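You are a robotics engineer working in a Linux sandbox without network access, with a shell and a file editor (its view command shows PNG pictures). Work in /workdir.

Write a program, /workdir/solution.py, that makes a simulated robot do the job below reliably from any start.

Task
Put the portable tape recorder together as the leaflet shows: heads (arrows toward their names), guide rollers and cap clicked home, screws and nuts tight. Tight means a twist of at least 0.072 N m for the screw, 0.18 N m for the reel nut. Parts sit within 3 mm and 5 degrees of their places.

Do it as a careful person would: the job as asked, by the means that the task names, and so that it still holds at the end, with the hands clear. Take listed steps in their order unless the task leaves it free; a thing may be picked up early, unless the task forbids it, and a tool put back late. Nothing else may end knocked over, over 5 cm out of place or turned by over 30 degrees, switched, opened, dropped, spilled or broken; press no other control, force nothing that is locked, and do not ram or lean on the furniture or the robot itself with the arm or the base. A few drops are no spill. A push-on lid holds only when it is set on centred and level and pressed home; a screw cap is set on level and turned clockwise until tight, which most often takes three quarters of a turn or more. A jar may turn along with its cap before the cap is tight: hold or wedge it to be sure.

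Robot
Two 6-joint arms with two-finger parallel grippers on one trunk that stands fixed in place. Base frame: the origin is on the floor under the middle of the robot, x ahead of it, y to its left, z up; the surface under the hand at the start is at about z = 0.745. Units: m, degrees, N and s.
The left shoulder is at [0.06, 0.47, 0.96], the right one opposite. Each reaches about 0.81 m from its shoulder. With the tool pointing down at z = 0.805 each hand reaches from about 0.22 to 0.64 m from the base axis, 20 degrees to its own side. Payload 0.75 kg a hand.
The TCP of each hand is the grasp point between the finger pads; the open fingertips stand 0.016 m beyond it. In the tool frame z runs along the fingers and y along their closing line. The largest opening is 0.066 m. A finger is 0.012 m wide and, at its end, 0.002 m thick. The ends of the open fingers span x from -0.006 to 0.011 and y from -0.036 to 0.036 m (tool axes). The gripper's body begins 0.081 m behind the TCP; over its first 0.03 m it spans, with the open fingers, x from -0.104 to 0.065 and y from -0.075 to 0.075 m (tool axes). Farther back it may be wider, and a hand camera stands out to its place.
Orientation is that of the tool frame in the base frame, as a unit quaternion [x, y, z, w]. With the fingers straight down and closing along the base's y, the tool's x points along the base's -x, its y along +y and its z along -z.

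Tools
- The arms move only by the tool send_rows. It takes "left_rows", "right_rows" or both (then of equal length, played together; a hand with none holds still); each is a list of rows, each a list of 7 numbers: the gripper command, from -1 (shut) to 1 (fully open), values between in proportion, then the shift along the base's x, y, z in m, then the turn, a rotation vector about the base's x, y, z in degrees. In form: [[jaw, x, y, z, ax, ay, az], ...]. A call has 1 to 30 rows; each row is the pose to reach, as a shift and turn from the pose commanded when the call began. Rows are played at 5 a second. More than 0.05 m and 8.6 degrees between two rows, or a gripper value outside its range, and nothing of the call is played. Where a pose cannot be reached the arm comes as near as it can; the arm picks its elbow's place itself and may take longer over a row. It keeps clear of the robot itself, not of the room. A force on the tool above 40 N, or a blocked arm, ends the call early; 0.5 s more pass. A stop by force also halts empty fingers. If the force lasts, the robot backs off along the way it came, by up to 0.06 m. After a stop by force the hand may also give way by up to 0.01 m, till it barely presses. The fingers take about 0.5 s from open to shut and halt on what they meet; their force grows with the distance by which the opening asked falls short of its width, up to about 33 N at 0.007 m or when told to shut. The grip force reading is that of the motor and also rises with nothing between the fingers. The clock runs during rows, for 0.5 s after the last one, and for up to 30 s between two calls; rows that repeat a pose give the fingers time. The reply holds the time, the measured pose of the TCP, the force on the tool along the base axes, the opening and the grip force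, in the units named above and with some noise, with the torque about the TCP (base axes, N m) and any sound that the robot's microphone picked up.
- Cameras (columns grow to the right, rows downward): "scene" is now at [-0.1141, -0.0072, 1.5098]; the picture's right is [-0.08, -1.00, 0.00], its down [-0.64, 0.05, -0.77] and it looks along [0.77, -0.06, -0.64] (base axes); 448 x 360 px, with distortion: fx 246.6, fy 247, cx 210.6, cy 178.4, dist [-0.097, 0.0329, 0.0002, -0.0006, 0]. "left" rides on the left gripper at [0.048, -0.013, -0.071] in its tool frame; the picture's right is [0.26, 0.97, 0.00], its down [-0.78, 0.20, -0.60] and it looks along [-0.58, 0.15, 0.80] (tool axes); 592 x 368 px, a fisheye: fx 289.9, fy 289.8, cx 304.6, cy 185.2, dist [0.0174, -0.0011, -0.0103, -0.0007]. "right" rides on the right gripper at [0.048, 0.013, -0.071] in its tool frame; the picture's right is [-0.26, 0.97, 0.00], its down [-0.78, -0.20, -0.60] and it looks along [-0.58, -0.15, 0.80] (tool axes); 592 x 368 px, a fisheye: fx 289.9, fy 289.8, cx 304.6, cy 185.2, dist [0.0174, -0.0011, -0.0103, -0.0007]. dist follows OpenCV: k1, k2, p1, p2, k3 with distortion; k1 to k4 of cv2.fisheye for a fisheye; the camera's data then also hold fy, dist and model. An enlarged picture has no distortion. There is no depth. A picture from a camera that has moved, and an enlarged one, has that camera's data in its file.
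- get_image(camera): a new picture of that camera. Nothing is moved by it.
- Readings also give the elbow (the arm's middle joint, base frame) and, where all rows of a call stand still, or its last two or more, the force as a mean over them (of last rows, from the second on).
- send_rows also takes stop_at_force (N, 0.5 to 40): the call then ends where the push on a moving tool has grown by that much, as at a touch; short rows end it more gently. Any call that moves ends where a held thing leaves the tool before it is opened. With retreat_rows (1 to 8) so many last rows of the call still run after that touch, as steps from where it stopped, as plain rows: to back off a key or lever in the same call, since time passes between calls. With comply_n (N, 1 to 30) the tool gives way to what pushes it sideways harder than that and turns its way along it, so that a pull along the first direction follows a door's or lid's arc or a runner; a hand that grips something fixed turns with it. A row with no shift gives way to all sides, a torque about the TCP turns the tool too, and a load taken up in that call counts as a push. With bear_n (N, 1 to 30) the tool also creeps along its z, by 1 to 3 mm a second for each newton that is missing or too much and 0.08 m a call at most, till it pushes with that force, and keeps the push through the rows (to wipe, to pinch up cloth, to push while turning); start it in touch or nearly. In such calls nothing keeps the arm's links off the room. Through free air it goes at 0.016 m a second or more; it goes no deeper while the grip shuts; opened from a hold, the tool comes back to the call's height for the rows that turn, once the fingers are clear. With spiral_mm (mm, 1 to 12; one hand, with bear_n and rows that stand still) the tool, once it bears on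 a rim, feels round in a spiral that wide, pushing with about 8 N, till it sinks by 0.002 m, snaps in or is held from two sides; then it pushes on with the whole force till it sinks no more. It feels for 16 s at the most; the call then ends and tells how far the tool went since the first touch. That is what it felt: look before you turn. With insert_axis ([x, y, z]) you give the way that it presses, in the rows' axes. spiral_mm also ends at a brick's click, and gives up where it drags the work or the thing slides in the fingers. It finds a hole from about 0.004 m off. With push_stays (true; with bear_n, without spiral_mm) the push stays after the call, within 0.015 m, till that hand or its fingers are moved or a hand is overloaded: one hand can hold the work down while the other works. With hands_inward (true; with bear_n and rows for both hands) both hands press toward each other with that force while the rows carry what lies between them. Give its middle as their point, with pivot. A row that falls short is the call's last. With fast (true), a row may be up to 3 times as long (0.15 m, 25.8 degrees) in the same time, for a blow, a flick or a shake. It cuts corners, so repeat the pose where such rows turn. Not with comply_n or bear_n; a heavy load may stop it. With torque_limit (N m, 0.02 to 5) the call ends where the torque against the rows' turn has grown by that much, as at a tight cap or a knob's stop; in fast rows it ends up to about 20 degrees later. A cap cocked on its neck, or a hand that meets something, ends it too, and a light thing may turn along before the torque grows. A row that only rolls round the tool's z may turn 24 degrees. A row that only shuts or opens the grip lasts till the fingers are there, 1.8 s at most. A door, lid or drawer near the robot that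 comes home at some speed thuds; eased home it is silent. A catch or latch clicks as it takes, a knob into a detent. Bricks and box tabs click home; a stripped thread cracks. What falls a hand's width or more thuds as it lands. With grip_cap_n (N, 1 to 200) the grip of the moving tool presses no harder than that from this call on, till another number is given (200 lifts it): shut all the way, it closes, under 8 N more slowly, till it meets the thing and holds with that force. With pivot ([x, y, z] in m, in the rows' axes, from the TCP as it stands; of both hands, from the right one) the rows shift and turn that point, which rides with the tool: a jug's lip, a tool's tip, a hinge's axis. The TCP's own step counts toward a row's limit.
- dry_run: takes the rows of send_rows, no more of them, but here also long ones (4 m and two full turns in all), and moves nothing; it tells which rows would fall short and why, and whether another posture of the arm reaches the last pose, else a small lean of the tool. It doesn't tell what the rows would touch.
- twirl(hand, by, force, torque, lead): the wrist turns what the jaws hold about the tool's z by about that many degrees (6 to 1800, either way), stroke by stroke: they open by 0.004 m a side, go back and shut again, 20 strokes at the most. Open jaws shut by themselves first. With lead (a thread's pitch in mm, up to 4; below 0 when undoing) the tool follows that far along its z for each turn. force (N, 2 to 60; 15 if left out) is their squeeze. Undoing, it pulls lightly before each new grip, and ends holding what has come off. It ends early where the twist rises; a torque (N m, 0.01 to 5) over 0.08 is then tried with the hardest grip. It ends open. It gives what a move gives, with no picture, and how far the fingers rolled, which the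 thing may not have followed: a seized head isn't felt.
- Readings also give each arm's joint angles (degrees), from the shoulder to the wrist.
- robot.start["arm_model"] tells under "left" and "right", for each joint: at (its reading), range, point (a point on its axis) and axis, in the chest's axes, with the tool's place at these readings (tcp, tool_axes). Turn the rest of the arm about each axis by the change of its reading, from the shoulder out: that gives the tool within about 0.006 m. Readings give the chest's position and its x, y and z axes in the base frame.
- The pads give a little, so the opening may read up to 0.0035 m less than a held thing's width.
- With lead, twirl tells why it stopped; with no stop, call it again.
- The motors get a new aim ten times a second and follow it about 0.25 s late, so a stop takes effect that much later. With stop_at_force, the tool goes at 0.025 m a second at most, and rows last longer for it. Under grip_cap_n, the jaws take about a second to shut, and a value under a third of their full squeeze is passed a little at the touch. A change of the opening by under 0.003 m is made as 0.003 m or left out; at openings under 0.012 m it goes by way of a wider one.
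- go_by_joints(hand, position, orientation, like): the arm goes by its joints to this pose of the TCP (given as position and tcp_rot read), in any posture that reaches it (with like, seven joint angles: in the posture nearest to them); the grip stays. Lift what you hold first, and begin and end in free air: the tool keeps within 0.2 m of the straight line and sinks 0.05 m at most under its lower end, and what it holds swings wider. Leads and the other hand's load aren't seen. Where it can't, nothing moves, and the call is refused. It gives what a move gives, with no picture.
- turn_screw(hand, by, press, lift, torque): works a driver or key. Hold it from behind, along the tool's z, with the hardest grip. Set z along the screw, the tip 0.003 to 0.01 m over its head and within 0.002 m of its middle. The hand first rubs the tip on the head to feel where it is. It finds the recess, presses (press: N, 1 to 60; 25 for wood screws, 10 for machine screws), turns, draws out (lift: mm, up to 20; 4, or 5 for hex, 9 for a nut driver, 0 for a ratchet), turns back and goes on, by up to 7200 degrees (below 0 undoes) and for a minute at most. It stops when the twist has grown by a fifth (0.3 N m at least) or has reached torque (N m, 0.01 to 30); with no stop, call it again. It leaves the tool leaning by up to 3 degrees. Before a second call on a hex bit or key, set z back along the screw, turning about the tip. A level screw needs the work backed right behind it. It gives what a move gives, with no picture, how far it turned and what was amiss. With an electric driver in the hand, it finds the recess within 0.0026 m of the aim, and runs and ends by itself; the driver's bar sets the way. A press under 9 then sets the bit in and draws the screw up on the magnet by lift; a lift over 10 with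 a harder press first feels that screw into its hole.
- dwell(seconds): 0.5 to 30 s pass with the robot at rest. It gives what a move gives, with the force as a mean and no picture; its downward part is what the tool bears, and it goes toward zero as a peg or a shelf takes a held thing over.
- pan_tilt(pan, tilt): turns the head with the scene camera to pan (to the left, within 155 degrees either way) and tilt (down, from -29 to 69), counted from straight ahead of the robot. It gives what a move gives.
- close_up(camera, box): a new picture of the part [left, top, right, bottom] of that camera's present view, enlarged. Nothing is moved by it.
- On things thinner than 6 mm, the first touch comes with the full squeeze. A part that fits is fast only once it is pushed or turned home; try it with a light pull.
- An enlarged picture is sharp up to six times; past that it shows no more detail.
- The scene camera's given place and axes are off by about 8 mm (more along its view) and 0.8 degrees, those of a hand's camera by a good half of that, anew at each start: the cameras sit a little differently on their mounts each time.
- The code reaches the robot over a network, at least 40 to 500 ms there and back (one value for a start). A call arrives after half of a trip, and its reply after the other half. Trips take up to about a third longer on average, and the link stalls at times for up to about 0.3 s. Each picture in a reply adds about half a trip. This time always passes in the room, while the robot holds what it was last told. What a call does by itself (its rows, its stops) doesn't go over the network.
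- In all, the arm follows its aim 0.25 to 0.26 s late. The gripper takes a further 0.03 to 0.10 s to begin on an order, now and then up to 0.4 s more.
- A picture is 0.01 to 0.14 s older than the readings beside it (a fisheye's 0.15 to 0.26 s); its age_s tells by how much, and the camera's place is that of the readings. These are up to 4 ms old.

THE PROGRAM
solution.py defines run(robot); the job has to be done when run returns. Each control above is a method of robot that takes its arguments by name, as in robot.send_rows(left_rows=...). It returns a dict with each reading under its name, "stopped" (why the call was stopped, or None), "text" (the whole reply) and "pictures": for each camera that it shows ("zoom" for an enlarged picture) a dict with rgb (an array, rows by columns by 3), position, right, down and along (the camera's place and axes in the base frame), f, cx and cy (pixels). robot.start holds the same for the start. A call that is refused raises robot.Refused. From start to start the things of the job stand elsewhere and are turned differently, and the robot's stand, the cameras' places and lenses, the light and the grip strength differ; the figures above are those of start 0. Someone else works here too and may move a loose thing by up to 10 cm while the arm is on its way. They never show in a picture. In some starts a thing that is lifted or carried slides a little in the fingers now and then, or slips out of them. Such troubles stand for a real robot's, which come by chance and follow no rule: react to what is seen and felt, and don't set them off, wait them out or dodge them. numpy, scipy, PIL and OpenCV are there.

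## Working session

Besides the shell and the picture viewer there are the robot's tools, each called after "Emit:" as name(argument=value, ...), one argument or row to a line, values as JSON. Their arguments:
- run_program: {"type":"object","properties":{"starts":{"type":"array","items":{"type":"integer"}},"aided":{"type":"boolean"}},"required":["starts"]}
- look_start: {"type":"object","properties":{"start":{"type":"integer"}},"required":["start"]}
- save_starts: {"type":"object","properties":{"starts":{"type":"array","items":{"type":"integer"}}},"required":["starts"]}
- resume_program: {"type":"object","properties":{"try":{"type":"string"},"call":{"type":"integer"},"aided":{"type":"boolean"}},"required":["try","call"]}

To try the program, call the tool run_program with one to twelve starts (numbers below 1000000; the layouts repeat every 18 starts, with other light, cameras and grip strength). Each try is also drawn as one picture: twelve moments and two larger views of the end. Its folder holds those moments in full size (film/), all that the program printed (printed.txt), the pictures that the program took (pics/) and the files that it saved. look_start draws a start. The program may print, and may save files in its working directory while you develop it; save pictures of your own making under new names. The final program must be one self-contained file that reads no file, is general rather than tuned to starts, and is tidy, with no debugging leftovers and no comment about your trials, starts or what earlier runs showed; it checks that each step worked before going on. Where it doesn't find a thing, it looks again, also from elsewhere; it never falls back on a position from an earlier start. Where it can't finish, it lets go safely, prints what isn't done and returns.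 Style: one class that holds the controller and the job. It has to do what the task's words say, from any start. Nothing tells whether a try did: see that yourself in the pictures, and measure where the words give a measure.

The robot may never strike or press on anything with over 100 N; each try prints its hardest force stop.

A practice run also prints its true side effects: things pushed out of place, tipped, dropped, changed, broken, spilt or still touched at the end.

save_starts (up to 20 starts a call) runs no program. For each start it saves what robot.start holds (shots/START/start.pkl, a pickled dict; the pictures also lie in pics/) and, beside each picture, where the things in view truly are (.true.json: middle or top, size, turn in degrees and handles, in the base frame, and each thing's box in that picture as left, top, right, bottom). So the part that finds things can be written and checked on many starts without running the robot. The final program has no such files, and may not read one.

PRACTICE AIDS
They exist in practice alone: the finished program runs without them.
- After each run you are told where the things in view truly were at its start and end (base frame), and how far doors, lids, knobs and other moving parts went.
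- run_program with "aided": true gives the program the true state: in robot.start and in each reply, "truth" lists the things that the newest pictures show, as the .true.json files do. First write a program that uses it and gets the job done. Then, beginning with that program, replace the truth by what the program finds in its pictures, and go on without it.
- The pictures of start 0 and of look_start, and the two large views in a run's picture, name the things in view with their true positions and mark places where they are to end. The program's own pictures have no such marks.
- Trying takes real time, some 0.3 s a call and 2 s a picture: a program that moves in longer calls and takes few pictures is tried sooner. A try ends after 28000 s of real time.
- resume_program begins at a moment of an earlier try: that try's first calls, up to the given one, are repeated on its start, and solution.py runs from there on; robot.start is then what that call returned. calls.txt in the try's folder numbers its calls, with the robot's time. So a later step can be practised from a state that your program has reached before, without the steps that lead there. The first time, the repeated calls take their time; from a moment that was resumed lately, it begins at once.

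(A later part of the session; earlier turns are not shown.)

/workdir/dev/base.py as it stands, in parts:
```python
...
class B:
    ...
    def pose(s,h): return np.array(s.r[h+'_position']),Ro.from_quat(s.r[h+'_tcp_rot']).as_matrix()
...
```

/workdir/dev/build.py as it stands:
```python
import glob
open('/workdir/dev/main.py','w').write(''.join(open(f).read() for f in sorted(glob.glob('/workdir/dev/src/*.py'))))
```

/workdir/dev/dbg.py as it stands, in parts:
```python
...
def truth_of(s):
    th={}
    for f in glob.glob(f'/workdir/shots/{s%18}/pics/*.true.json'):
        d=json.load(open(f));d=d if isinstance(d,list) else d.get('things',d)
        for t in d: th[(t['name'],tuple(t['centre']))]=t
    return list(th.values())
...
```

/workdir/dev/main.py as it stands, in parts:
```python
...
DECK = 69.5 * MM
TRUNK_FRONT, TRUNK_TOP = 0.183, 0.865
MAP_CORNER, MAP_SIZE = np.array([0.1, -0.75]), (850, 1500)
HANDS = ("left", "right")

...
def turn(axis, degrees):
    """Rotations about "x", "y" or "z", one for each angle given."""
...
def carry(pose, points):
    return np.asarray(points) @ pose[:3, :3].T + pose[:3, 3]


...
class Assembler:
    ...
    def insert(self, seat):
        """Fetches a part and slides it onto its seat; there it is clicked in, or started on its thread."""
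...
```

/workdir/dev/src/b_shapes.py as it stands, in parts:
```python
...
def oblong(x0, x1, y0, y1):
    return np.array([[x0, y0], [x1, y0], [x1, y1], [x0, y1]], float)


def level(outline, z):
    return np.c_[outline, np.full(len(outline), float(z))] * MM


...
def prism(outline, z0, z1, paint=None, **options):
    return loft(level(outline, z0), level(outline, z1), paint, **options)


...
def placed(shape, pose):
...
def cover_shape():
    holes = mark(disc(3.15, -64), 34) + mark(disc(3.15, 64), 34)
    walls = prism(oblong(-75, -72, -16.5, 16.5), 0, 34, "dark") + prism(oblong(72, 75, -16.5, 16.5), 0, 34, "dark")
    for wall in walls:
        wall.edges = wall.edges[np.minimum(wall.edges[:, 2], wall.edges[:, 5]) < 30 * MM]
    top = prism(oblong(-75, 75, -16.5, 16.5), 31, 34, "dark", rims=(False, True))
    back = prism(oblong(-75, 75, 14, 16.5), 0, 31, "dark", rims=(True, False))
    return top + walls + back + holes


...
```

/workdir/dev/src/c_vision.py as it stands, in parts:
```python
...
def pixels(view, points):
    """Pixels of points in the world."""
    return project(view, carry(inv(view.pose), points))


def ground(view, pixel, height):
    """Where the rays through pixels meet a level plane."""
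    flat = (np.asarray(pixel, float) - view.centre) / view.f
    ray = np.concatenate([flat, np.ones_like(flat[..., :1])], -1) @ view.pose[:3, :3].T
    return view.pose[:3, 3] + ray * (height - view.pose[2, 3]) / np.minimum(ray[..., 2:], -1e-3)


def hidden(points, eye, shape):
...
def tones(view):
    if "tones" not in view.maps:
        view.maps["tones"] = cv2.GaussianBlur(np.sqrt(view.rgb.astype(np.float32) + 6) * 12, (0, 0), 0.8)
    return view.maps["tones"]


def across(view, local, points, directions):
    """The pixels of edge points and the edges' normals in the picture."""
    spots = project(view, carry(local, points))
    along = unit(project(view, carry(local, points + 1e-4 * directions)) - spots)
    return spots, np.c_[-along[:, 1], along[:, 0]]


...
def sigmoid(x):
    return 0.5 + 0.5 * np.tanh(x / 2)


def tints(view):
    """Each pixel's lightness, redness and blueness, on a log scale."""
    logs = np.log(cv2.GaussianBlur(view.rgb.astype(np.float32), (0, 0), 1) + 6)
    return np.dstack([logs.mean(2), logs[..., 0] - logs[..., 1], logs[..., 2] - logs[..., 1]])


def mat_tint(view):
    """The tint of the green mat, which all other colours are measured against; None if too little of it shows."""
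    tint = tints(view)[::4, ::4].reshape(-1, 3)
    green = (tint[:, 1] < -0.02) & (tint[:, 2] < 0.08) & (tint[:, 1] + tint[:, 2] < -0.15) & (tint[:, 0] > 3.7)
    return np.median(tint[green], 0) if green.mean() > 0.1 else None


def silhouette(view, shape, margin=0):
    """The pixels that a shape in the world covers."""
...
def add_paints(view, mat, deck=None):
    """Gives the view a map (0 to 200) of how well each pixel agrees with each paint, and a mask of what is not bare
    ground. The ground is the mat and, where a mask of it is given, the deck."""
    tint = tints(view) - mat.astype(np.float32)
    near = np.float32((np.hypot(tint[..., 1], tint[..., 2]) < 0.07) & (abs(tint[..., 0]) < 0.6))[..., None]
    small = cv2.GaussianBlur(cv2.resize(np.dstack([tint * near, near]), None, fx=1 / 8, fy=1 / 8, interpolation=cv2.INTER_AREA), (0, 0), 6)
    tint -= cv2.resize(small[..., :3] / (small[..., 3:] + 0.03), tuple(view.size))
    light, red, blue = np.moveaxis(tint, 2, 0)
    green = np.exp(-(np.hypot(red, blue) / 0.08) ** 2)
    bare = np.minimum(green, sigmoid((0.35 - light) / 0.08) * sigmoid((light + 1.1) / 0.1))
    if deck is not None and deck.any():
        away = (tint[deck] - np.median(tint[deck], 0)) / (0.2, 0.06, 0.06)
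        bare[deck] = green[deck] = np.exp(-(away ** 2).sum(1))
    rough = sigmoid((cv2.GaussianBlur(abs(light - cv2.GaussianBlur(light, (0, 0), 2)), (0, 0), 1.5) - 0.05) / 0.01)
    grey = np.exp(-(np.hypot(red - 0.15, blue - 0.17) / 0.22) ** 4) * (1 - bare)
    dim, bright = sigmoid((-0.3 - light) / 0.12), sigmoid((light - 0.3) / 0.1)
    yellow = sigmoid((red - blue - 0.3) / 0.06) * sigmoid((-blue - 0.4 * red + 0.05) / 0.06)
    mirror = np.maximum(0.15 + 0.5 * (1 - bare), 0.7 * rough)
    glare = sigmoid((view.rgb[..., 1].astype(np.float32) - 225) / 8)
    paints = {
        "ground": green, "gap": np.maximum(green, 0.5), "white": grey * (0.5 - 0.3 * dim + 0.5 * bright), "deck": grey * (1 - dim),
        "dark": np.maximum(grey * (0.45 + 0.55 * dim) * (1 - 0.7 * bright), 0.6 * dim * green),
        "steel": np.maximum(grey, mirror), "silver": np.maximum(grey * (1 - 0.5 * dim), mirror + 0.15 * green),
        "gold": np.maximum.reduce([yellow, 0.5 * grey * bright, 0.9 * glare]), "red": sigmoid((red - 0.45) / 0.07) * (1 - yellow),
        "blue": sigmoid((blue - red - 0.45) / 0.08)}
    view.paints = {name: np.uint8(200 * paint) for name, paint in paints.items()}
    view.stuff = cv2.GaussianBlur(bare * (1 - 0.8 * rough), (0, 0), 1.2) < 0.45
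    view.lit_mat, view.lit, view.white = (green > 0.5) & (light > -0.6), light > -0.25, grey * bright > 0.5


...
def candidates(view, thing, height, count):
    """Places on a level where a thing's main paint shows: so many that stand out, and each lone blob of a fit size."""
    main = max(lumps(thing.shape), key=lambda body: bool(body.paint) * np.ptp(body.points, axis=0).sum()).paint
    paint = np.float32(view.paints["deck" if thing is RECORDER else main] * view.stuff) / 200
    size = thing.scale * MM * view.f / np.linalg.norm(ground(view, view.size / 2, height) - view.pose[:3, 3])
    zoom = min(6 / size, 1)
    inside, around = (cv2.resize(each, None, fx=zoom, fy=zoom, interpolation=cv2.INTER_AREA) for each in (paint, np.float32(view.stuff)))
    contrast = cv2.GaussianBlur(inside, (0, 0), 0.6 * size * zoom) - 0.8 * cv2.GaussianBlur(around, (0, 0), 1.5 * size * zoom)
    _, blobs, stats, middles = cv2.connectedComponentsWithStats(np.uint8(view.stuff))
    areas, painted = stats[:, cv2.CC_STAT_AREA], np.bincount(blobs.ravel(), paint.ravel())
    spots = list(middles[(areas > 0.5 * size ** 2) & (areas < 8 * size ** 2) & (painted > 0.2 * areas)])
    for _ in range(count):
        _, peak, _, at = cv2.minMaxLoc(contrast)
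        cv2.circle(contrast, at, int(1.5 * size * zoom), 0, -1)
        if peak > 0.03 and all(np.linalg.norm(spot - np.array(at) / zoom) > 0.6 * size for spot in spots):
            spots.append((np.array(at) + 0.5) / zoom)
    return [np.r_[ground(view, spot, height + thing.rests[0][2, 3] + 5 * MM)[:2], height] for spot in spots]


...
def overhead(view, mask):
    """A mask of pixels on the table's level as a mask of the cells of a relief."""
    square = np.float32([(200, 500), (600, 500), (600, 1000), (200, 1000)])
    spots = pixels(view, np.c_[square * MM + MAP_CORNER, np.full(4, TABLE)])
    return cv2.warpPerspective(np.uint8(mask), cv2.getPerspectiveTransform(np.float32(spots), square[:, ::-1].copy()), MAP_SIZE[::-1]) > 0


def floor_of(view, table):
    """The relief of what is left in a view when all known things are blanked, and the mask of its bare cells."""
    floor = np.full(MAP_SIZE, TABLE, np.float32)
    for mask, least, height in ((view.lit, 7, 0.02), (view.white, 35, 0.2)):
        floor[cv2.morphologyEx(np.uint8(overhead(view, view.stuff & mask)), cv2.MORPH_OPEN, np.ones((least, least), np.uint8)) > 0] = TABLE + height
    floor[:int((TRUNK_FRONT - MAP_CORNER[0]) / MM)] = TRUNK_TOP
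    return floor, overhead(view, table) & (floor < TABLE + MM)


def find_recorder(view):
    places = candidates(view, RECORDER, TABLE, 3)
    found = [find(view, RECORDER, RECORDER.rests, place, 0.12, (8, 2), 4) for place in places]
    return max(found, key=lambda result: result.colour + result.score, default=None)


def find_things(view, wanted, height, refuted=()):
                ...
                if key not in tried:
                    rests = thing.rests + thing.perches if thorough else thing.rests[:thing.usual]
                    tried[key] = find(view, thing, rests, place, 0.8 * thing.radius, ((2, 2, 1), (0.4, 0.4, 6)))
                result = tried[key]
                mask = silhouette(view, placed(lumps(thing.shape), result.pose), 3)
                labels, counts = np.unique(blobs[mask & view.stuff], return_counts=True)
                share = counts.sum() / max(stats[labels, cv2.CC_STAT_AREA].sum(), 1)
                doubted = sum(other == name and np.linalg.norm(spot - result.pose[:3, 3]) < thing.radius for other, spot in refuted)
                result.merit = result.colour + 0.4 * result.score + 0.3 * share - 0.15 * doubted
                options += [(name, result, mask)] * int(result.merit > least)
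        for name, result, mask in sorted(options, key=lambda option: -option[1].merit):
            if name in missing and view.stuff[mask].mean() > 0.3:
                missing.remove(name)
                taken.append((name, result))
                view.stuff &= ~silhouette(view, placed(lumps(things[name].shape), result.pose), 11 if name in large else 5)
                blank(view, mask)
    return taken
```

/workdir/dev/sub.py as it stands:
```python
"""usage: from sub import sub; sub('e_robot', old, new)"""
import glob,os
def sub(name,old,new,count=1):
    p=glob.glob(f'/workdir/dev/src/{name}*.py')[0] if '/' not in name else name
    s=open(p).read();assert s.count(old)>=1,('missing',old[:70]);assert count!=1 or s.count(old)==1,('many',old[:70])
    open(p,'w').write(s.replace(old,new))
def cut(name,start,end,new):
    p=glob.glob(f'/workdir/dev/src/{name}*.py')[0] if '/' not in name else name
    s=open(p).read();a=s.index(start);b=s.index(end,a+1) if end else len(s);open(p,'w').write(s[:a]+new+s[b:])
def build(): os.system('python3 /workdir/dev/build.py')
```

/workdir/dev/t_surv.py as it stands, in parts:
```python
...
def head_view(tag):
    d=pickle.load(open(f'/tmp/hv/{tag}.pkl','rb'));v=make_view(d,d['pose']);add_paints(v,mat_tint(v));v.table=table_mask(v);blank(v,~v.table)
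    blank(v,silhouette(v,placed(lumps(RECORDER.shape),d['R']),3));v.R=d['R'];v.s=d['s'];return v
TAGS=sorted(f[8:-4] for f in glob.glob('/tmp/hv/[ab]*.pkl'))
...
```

View /workdir/dev/m.png

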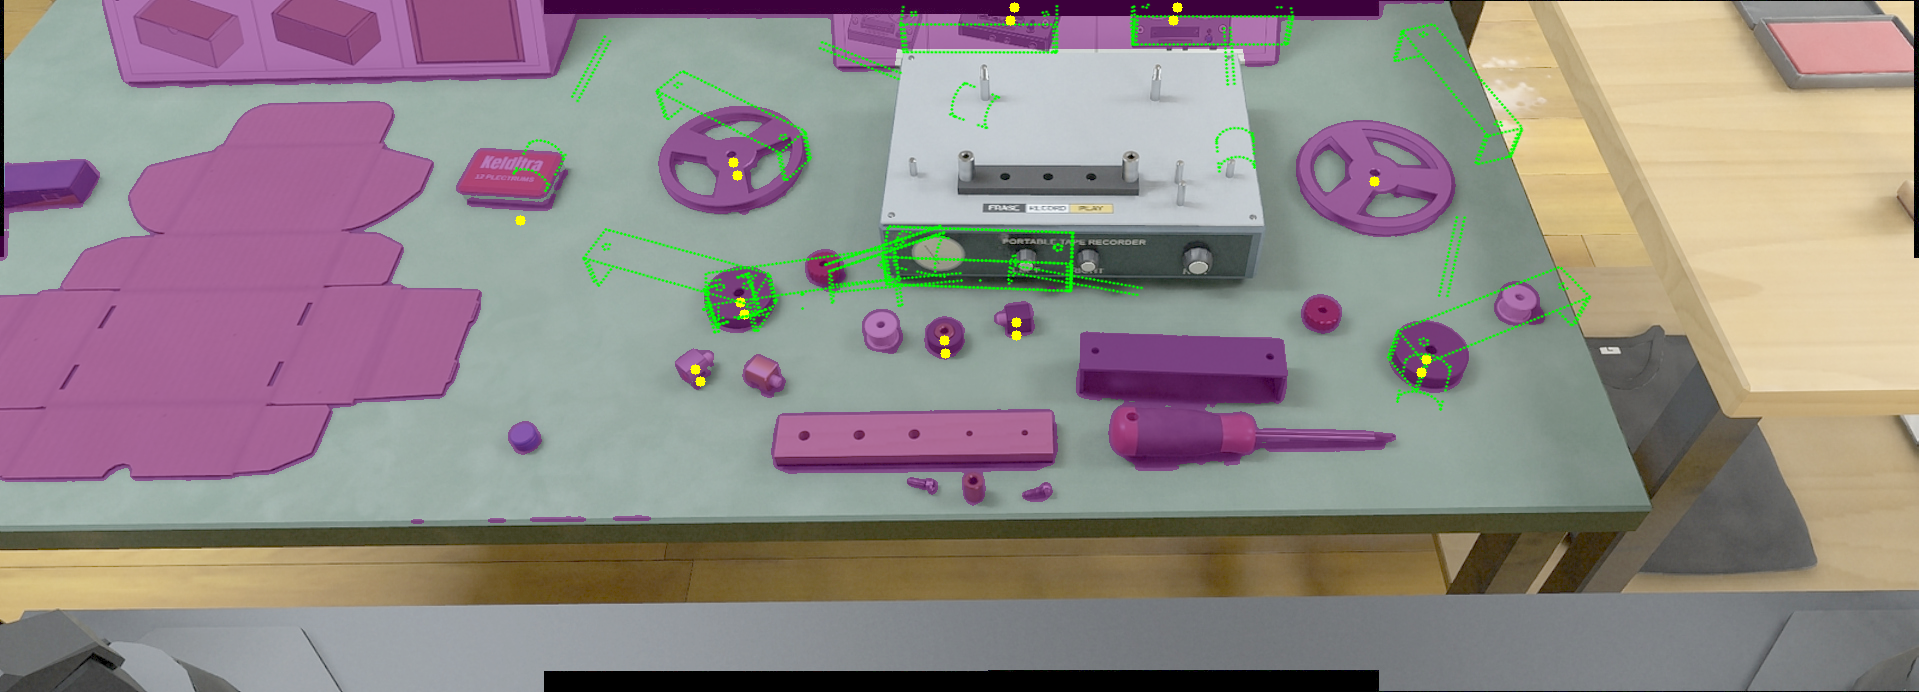

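```bash
cd /workdir/dev; cat > /tmp/t.py <<'E'
import sys;sys.path.insert(0,'/workdir/dev')
from t_surv import *
for tag in TAGS[::2]+['b24','b29']:
    v=head_view(tag);T=truth_of(v.s);ti=tints(v)-mat_tint(v);_,blobs,stats,_=cv2.connectedComponentsWithStats(np.uint8(v.stuff))
    t=[t for t in T if t['name']=='head cover'][0];u=np.int32(pixels(v,np.r_[t['centre'][:2],TABLE+.034]));b=blobs[u[1],u[0]]
    size=35*MM*v.f/np.linalg.norm(ground(v,v.size/2,TABLE)-v.pose[:3,3])
    print(tag,ti[u[1]-4:u[1]+4,u[0]-4:u[0]+4].mean((0,1)),'area %.1f'%(stats[b,4]/size**2),'paint %.2f'%(v.paints['dark'][blobs==b].mean()/200),mat_tint(v))
E
python3 /tmp/t.py
```

```text
a00 [-0.42  0.09  0.2 ] area 7.5 paint 0.49 [ 4.65 -0.08 -0.18]
a02 [-0.43  0.1   0.19] area 7.9 paint 0.43 [ 4.74 -0.05 -0.18]
a04 [-0.36  0.1   0.18] area 6.8 paint 0.43 [ 4.77 -0.13 -0.16]
a06 [-0.48  0.07  0.18] area 14.0 paint 0.42 [ 4.95 -0.22 -0.03]
a08 [-0.39  0.09  0.19] area 7.4 paint 0.53 [ 4.74 -0.16 -0.14]
b00 [-0.43  0.08  0.18] area 7.1 paint 0.47 [ 4.66 -0.08 -0.17]
b03 [-0.4   0.09  0.19] area 7.7 paint 0.49 [ 4.75 -0.18 -0.09]
b14 [-0.35  0.09  0.2 ] area 7.3 paint 0.44 [ 4.81 -0.12 -0.12]
b24 [-0.33  0.1   0.18] area 12.6 paint 0.39 [ 4.65 -0.2  -0.09]
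b43 [-0.37  0.09  0.2 ] area 8.5 paint 0.45 [ 4.62 -0.18 -0.11]
b62 [-0.41  0.1   0.19] area 7.3 paint 0.55 [ 4.65 -0.14 -0.1 ]
b24 [-0.33  0.1   0.18] area 12.6 paint 0.39 [ 4.65 -0.2  -0.09]
b29 [-0.34  0.09  0.17] area 13.8 paint 0.35 [ 4.49 -0.09 -0.21]
```

```bash
cd /workdir/runs; for s in 0 2 14; do echo "== $s"; grep -h "press\|snap\|MEASURE.*[de] head\|MEASURE play\|TAKE.*last True\|creep\|slide" 026_start$s/log.txt | cut -c1-125 | sed 's/np.float64//; s/  */ /g' | head -42; done
```

```text
== 0
 126 TAKE erase head right lean -40 cost 1.68 rise 0.0 last True end [530.1 -58.4 822.7] -91 0 tilts 50 40 cpu 34.11
 180 creep False [1.1 0.1 6.8] 0.2 F [ 7. 2. -1.]
 183 creep False [0.7 0.1 6.7] 0.3 F [ 4. -2. 0.]
 190 press 3 push 10 [0.7 0.3 2.7] 0.3 F [-2. -3. 13.]
 192 press 3 push 14 [0.6 0.4 2. ] 0.5 F [ 0. -2. 18.]
 192 ## 136 ['heard: snap']
 193 press 3 push 18 [ 0.4 0.3 -1.2] 0.5 F [ 1. 0. 18.]
 194 press 2 push 0 [ 0.3 0.1 -1.3] 0.6 F [-4. -3. 3.]
 198 MEASURE erase head True 0.91 [-0.2 -0.4 -2.9] yaw -0.02 tilt 0.22 truth [((1.3), -1.0, 1)]
 242 TAKE record head right lean -40 cost 1.67 rise 0.0 last True end [528.6 -93. 822.6] -91 0 tilts 50 40 cpu 38.57
 287 creep False [-0. 1.7 6.9] 0.7 F [-0. -1. 2.]
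 288 creep True [-0.2 -0.1 6.9] 0.7 F [-3. -2. -0.]
 290 press 3 push 10 [0.4 0.4 4.3] 0.5 F [1. 2. 9.]
 292 press 3 push 14 [0.1 0.6 3.5] 0.7 F [-2. -1. 16.]
 293 press 3 push 18 [0.3 0.8 2.5] 0.7 F [-0. 0. 19.]
 294 press 3 push 22 [0.3 0.8 2.2] 0.8 F [ 2. 1. 23.]
 296 press 3 push 26 [0.4 0.6 1.3] 0.9 F [-1. 1. 25.]
 297 press 2 push 0 [0.1 0.2 1.3] 1.0 F [-6. -2. 2.]
 299 press 3 push 10 [0.5 0.5 1.5] 1.1 F [ 4. 1. 14.]
 300 press 3 push 15 [0.6 0.5 1.4] 1.3 F [ 3. 2. 16.]
 301 press 3 push 20 [0.7 0.5 1.4] 1.5 F [ 0. 1. 19.]
 303 press 3 push 25 [0.8 0.7 1.4] 1.7 F [ 3. 3. 25.]
 303 ## 231 ['heard: snap']
 304 press 3 push 30 [ 0.9 0.8 -1.7] 1.6 F [ 7. 5. 29.]
 305 press 2 push 0 [ 0.6 0.4 -1.4] 1.8 F [-0. 1. 2.]
 309 MEASURE record head True 0.83 [ 0.3 0.2 -0.8] yaw -1.01 tilt 2.28 truth [((2.3), -2.0, 4)]
 309 TAKE playback head right lean -50 cost 2.37 rise 0.0 last True end [ 528. -127. 822.7] -91 0 tilts 40 50 cpu 41.12
 355 creep True [ 0.4 -0.3 7.9] 0.4 F [-1. -0. 2.]
 357 creep True [ 0.4 -0.2 6.8] 0.7 F [-2. 1. 1.]
 362 press 3 push 10 [0.7 0.6 3.7] 0.2 F [-2. -2. 10.]
 363 press 3 push 14 [0.7 0.4 2.5] 0.3 F [-0. -2. 16.]
 364 press 3 push 18 [0.8 0.4 2.1] 0.4 F [ 1. 0. 18.]
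 365 press 3 push 22 [0.8 0.5 1.6] 0.6 F [-2. -0. 23.]
 366 press 3 push 26 [0.8 0.5 1.2] 0.6 F [ 3. 0. 25.]
 368 press 2 push 0 [0.7 0.2 1.3] 0.6 F [-5. -0. -0.]
 381 press 3 push 10 [-0.7 0.2 2. ] 0.5 F [ 0. 2. 14.]
 382 press 3 push 15 [-0.7 0.3 2. ] 0.7 F [ 0. 3. 19.]
 384 press 3 push 20 [-0.7 0.3 1.8] 1.2 F [-1. 2. 22.]
 385 press 3 push 25 [-0.5 0.5 1.2] 1.2 F [ 6. 5. 25.]
 385 ## 308 ['heard: snap']
 386 press 3 push 30 [-0.4 0. -2. ] 1.2 F [ 6. 6. 29.]
 387 press 2 push 0 [-0.6 -0.1 -1.7] 1.2 F [3. 4. 4.]
== 2
 156 TAKE erase head right lean -40 cost 1.4 rise 0.0 last True end [459.8 -4. 822.2] -91 0 tilts 50 40 cpu 32.26
 227 creep False [-0.7 -0.4 7.7] 1.2 F [-2. -3. 1.]
 230 creep True [-0.1 0.4 6.8] 1.2 F [-2. -1. 1.]
 248 press 3 push 10 [1.2 0.2 3.1] 0.9 F [ 2. 4. 12.]
 250 press 3 push 14 [1.4 0. 2.1] 1.3 F [ 1. 3. 16.]
 251 press 3 push 18 [1.3 0.1 1.7] 1.7 F [ 1. 2. 21.]
 253 press 3 push 22 [1.1 0.1 0.7] 2.1 F [ 2. 4. 24.]
 254 press 3 push 26 [ 1.1 0.4 -0.5] 2.5 F [ 2. 3. 28.]
 256 press 2 push 0 [ 1.3 -0.1 -0.1] 2.6 F [-3. -2. 2.]
 272 press 3 push 10 [0.5 0.6 2.2] 0.4 F [-1. -1. 15.]
 273 press 3 push 15 [0.6 0.6 1.9] 0.8 F [ 2. 1. 18.]
 275 press 3 push 20 [0.5 0.3 1.2] 1.0 F [ 3. 5. 22.]
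 276 press 3 push 25 [0.47 0.63 0.77] 1.1 F [ 2. 4. 25.]
 276 ## 169 ['heard: snap']
 278 press 3 push 30 [ 0.6 0.2 -2.8] 1.1 F [ 1. 4. 29.]
 279 press 2 push 0 [ 0.6 -0.1 -2.3] 1.2 F [-5. -6. 6.]
 284 MEASURE erase head True 0.82 [ 0.4 -0.4 0.5] yaw 0.73 tilt 2.8 truth [((1.3), 1.0, 3)]
 336 TAKE record head right lean -40 cost 1.39 rise 0.0 last True end [459. -38.3 822.1] -91 0 tilts 50 40 cpu 37.48
 392 creep True [ 0.1 -0.3 7.9] 0.4 F [-5. -4. 2.]
 395 creep True [0.1 0.3 6.9] 0.2 F [1. 2. 1.]
 399 press 3 push 10 [-0.2 0.8 4.6] 0.5 F [2. 3. 8.]
 400 press 3 push 14 [-0.3 0.8 3.4] 1.0 F [ 3. 5. 14.]
 402 press 3 push 18 [-0.3 0.9 2.3] 1.4 F [-0. 2. 17.]
 403 press 3 push 22 [-0.3 1.1 1.7] 1.6 F [ 4. 4. 21.]
 403 ## 254 ['heard: snap']
 405 press 3 push 26 [-0.6 0.9 -1.2] 1.8 F [ 7. 6. 26.]
 406 press 2 push 0 [-0.43 0.56 -0.67] 1.9 F [-3. -2. 1.]
 412 MEASURE record head True 0.84 [-0.1 -0.2 -0.4] yaw 0.47 tilt 4.3 truth [((2.3), 0.0, 3)]
 466 TAKE playback head right lean -35 cost 1.75 rise 0.0 last True end [458.5 -72.2 822.1] -91 0 tilts 55 35 cpu 43.97
 484 TAKE playback head right lean -45 cost 1.87 rise 0.0 last True end [458.5 -72.2 822.1] -91 0 tilts 45 45 cpu 63.49
 521 TAKE playback head right lean -55 cost 2.58 rise 0.0 last True end [458.5 -72.2 822.1] -91 0 tilts 35 55 cpu 78.27
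== 14
 201 TAKE erase head left lean -50 cost 1.84 rise 0.0 last True end [532.5 122.2 821.8] -93 0 tilts 40 50 cpu 56.91
 238 creep True [0. 0.5 8.3] 0.4 F [-3. 1. 1.]
 240 creep True [-0. 0.2 7.5] 0.3 F [-1. 0. 2.]
 242 press 3 push 10 [-0. 0. 5.] 0.8 F [ 1. -2. 12.]
 244 press 3 push 14 [-0.2 0. 3.6] 1.3 F [ 4. -2. 17.]
 245 press 3 push 18 [-0.2 0.2 2.9] 1.8 F [ 0. -2. 20.]
 245 ## 161 ['heard: snap']
 246 press 3 push 22 [-0.08 0.24 0.19] 2.1 F [ 6. -5. 23.]
 247 press 2 push 0 [ 0.01 0.26 -0.01] 2.2 F [-2. 1. 4.]
 251 MEASURE erase head True 0.74 [0. 0.3 0.1] yaw 0.73 tilt 1.84 truth [((2.3), 0.0, 3)]
 286 TAKE record head right lean -50 cost 5.55 rise 0.0 last True end [530.1 88.5 821.7] -103 0 tilts 40 50 cpu 61.99
 334 creep True [-0.3 -0.3 8.4] 0.2 F [-6. -5. 2.]
 337 creep False [-0.2 -0.3 6.8] 0.2 F [2. 2. 2.]
 339 press 3 push 10 [-0.1 -0.2 3.4] 0.5 F [ 2. 4. 11.]
 340 press 3 push 14 [-0.1 -0.2 1.7] 0.2 F [ 4. 4. 16.]
 342 press 3 push 18 [-0.3 -0.1 1.5] 0.3 F [ 1. 1. 21.]
 343 press 3 push 22 [-0.4 -0. 1.4] 0.8 F [ 3. 2. 26.]
 344 press 3 push 26 [-0.27 -0.05 0.91] 1.4 F [ 5. 5. 31.]
 345 press 2 push 0 [ 0.1 -0.5 1.4] 1.9 F [4. 4. 2.]
 349 ## 251 ['heard: snap']
 350 press 3 push 10 [-0.3 -0.27 -0.63] 0.2 F [-6. -8. 16.]
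 352 press 2 push 0 [-0.36 -0.24 -0.5 ] 0.5 F [-16. -16. 6.]
 355 MEASURE record head True 0.81 [-0.2 -0. -0.5] yaw -11.12 tilt 2.94 truth [((2.3), -13.0, 3)]
 366 MEASURE record head True 0.77 [0.1 0.3 1.5] yaw -12.79 tilt 2.37 truth [((2.3), -13.0, 3)]
 375 MEASURE record head True 0.83 [-0.2 0.2 1.5] yaw 0.36 tilt 1.66 truth [((2.3), 0.0, 3)]
 416 TAKE playback head right lean -50 cost 2.71 rise 0.0 last True end [528.3 53.6 821.5] -94 0 tilts 40 50 cpu 69.55
 433 TAKE playback head right lean -50 cost 4.22 rise 0.0 last True end [528.3 53.6 821.5] -94 0 tilts 40 50 cpu 88.89
 466 TAKE playback head right lean 50 cost 4.43 rise 0.0 last True end [528.3 53.6 821.5] -94 0 tilts 40 50 cpu 107.33
```

```bash
cd /workdir/dev; python3 - <<'E'
from sub import *
sub('b_shapes','''top = prism(oblong(-75, 75, -16.5, 16.5), 31, 34, "dark", rims=(False, True))''','''top = prism(oblong(-75, 75, -16.5, 16.5), 31, 34, "slate", rims=(False, True))''')
sub('c_vision','''        "blue": sigmoid((blue - red - 0.45) / 0.08)}''','''        "blue": sigmoid((blue - red - 0.45) / 0.08), "slate": np.exp(-(np.hypot(red - 0.09, blue - 0.19) / 0.11) ** 4)}''')
sub('c_vision','''    view.lit_mat, view.lit, view.white = (green > 0.5) & (light > -0.6), light > -0.25, grey * bright > 0.5''',
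'''    view.lit_mat, view.light, view.white = (green > 0.5) & (light > -0.6), np.float16(light), grey * bright > 0.5''')
sub('c_vision','''((view.lit, 7, 0.02),''','''((view.light > -0.25, 7, 0.02),''')
sub('c_vision','''(areas > 0.5 * size ** 2) & (areas < 8 * size ** 2)''','''(areas > 0.5 * size ** 2) & (areas < 9 * size ** 2)''')
cut('c_vision','''    floor[:int((TRUNK_FRONT''','def find_recorder','''    mat = overhead(view, table)
    beside = cv2.distanceTransform(np.uint8(~mat), cv2.DIST_L2, 3) * (np.arange(MAP_SIZE[1]) < mat.any(0).argmax() + 20)
    for distance, height in SIDE_TABLE:
        floor[beside > distance] = height
    floor[:int((TRUNK_FRONT - MAP_CORNER[0]) / MM)] = np.maximum(floor, TRUNK_TOP)[:int((TRUNK_FRONT - MAP_CORNER[0]) / MM)]
    return floor, mat & (floor < TABLE + MM)


def closed_side(view, pose):
    """The cover's pose the right way round, told by the crisp lower edge of its closed side; None if neither side shows."""
    eye = carry(inv(pose), view.pose[:3, 3])
    pose = pose @ turn("z", 180 * (eye[1] < 0))
    hem = level(np.c_[np.linspace(-60, 60, 40), np.full(40, 16.5)], 0)
    spots, normals = across(view, inv(view.pose) @ pose, hem, np.eye(3)[0])
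    shown = ~hidden(carry(pose, hem), view.pose[:3, 3], view.screens) & (abs(2 * spots - view.size) < view.size - 30).all(1)
    if shown.sum() < 12 or abs(eye[1]) - hem[0, 1] < 0.18 * eye[2]:
        return None
    grid = np.float32(spots[shown, None] + np.arange(-9, 10)[:, None] * normals[shown, None])
    profile = cv2.remap(tones(view), grid, None, cv2.INTER_LINEAR).mean(2)
    rise = abs(np.median(profile[:, 2:] - profile[:, :-2], 0))
    crisp = (rise[4:-4] - 2 * np.maximum(rise[:-8], rise[8:])).max() > 4
    return pose @ turn("z", 180 * (not crisp))


def wrong_shade(view, name, pose):
    """How surely (0 to 1) a head is too light to be the black one, or too dark to be the silver one."""
    sense = {"erase head": 1, "record head": -1}.get(name)
    body = silhouette(view, placed(THINGS[name].shape[:1], pose))
    return sigmoid(sense * (np.percentile(np.float32(view.light[body]), 25) + 0.68) / 0.12) if sense and body.any() else 0


''')
sub('c_vision','''    floor[:int((TRUNK_FRONT - MAP_CORNER[0]) / MM)] = np.maximum(floor, TRUNK_TOP)[:int((TRUNK_FRONT - MAP_CORNER[0]) / MM)]
''','''    trunk = floor[:int((TRUNK_FRONT - MAP_CORNER[0]) / MM)]
    np.maximum(trunk, TRUNK_TOP, out=trunk)
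''')
sub('c_vision','''                result.merit = result.colour + 0.4 * result.score + 0.3 * share - 0.15 * doubted
''','''                result.merit = result.colour + 0.4 * result.score + 0.3 * share - 0.15 * doubted
                result.merit -= 0.3 * wrong_shade(view, name, result.pose)
''')
sub('a_geom','''TRUNK_FRONT, TRUNK_TOP = 0.183, 0.865
''','''TRUNK_FRONT, TRUNK_TOP = 0.183, 0.865
SIDE_TABLE = ((24, 0.865), (120, 0.95))  # millimetres past the table's right edge, and the height to keep above there
''')
build()
E
export OMP_NUM_THREADS=1 OPENBLAS_NUM_THREADS=1; for k in 0 1; do python3 t_surv.py $k 2 > /tmp/sv$k.txt 2>&1 & done; wait; cat /tmp/sv[01].txt | sort
```

```text
a00 19 15s
a01 19 12s erase head:1.14/7
a02 19 17s
a03 19 17s
a04 19 15s
a05 19 18s erase head:1.00/1
a06 19 16s screwdriver:1.05/0
a07 19 17s
a08 19 20s
a09 19 18s
b00 19 17s
b02 19 16s
b03 19 18s
b05 19 19s erase head:1.01/3
b14 19 17s erase head:1.00/2
b19 19 14s erase head:1.10/2
b24 18 15s
b29 18 16s erase head:1.11/1
b43 19 17s
b48 19 18s
b62 19 18s erase head:1.09/2
b67 19 12s COVER REVERSED
```

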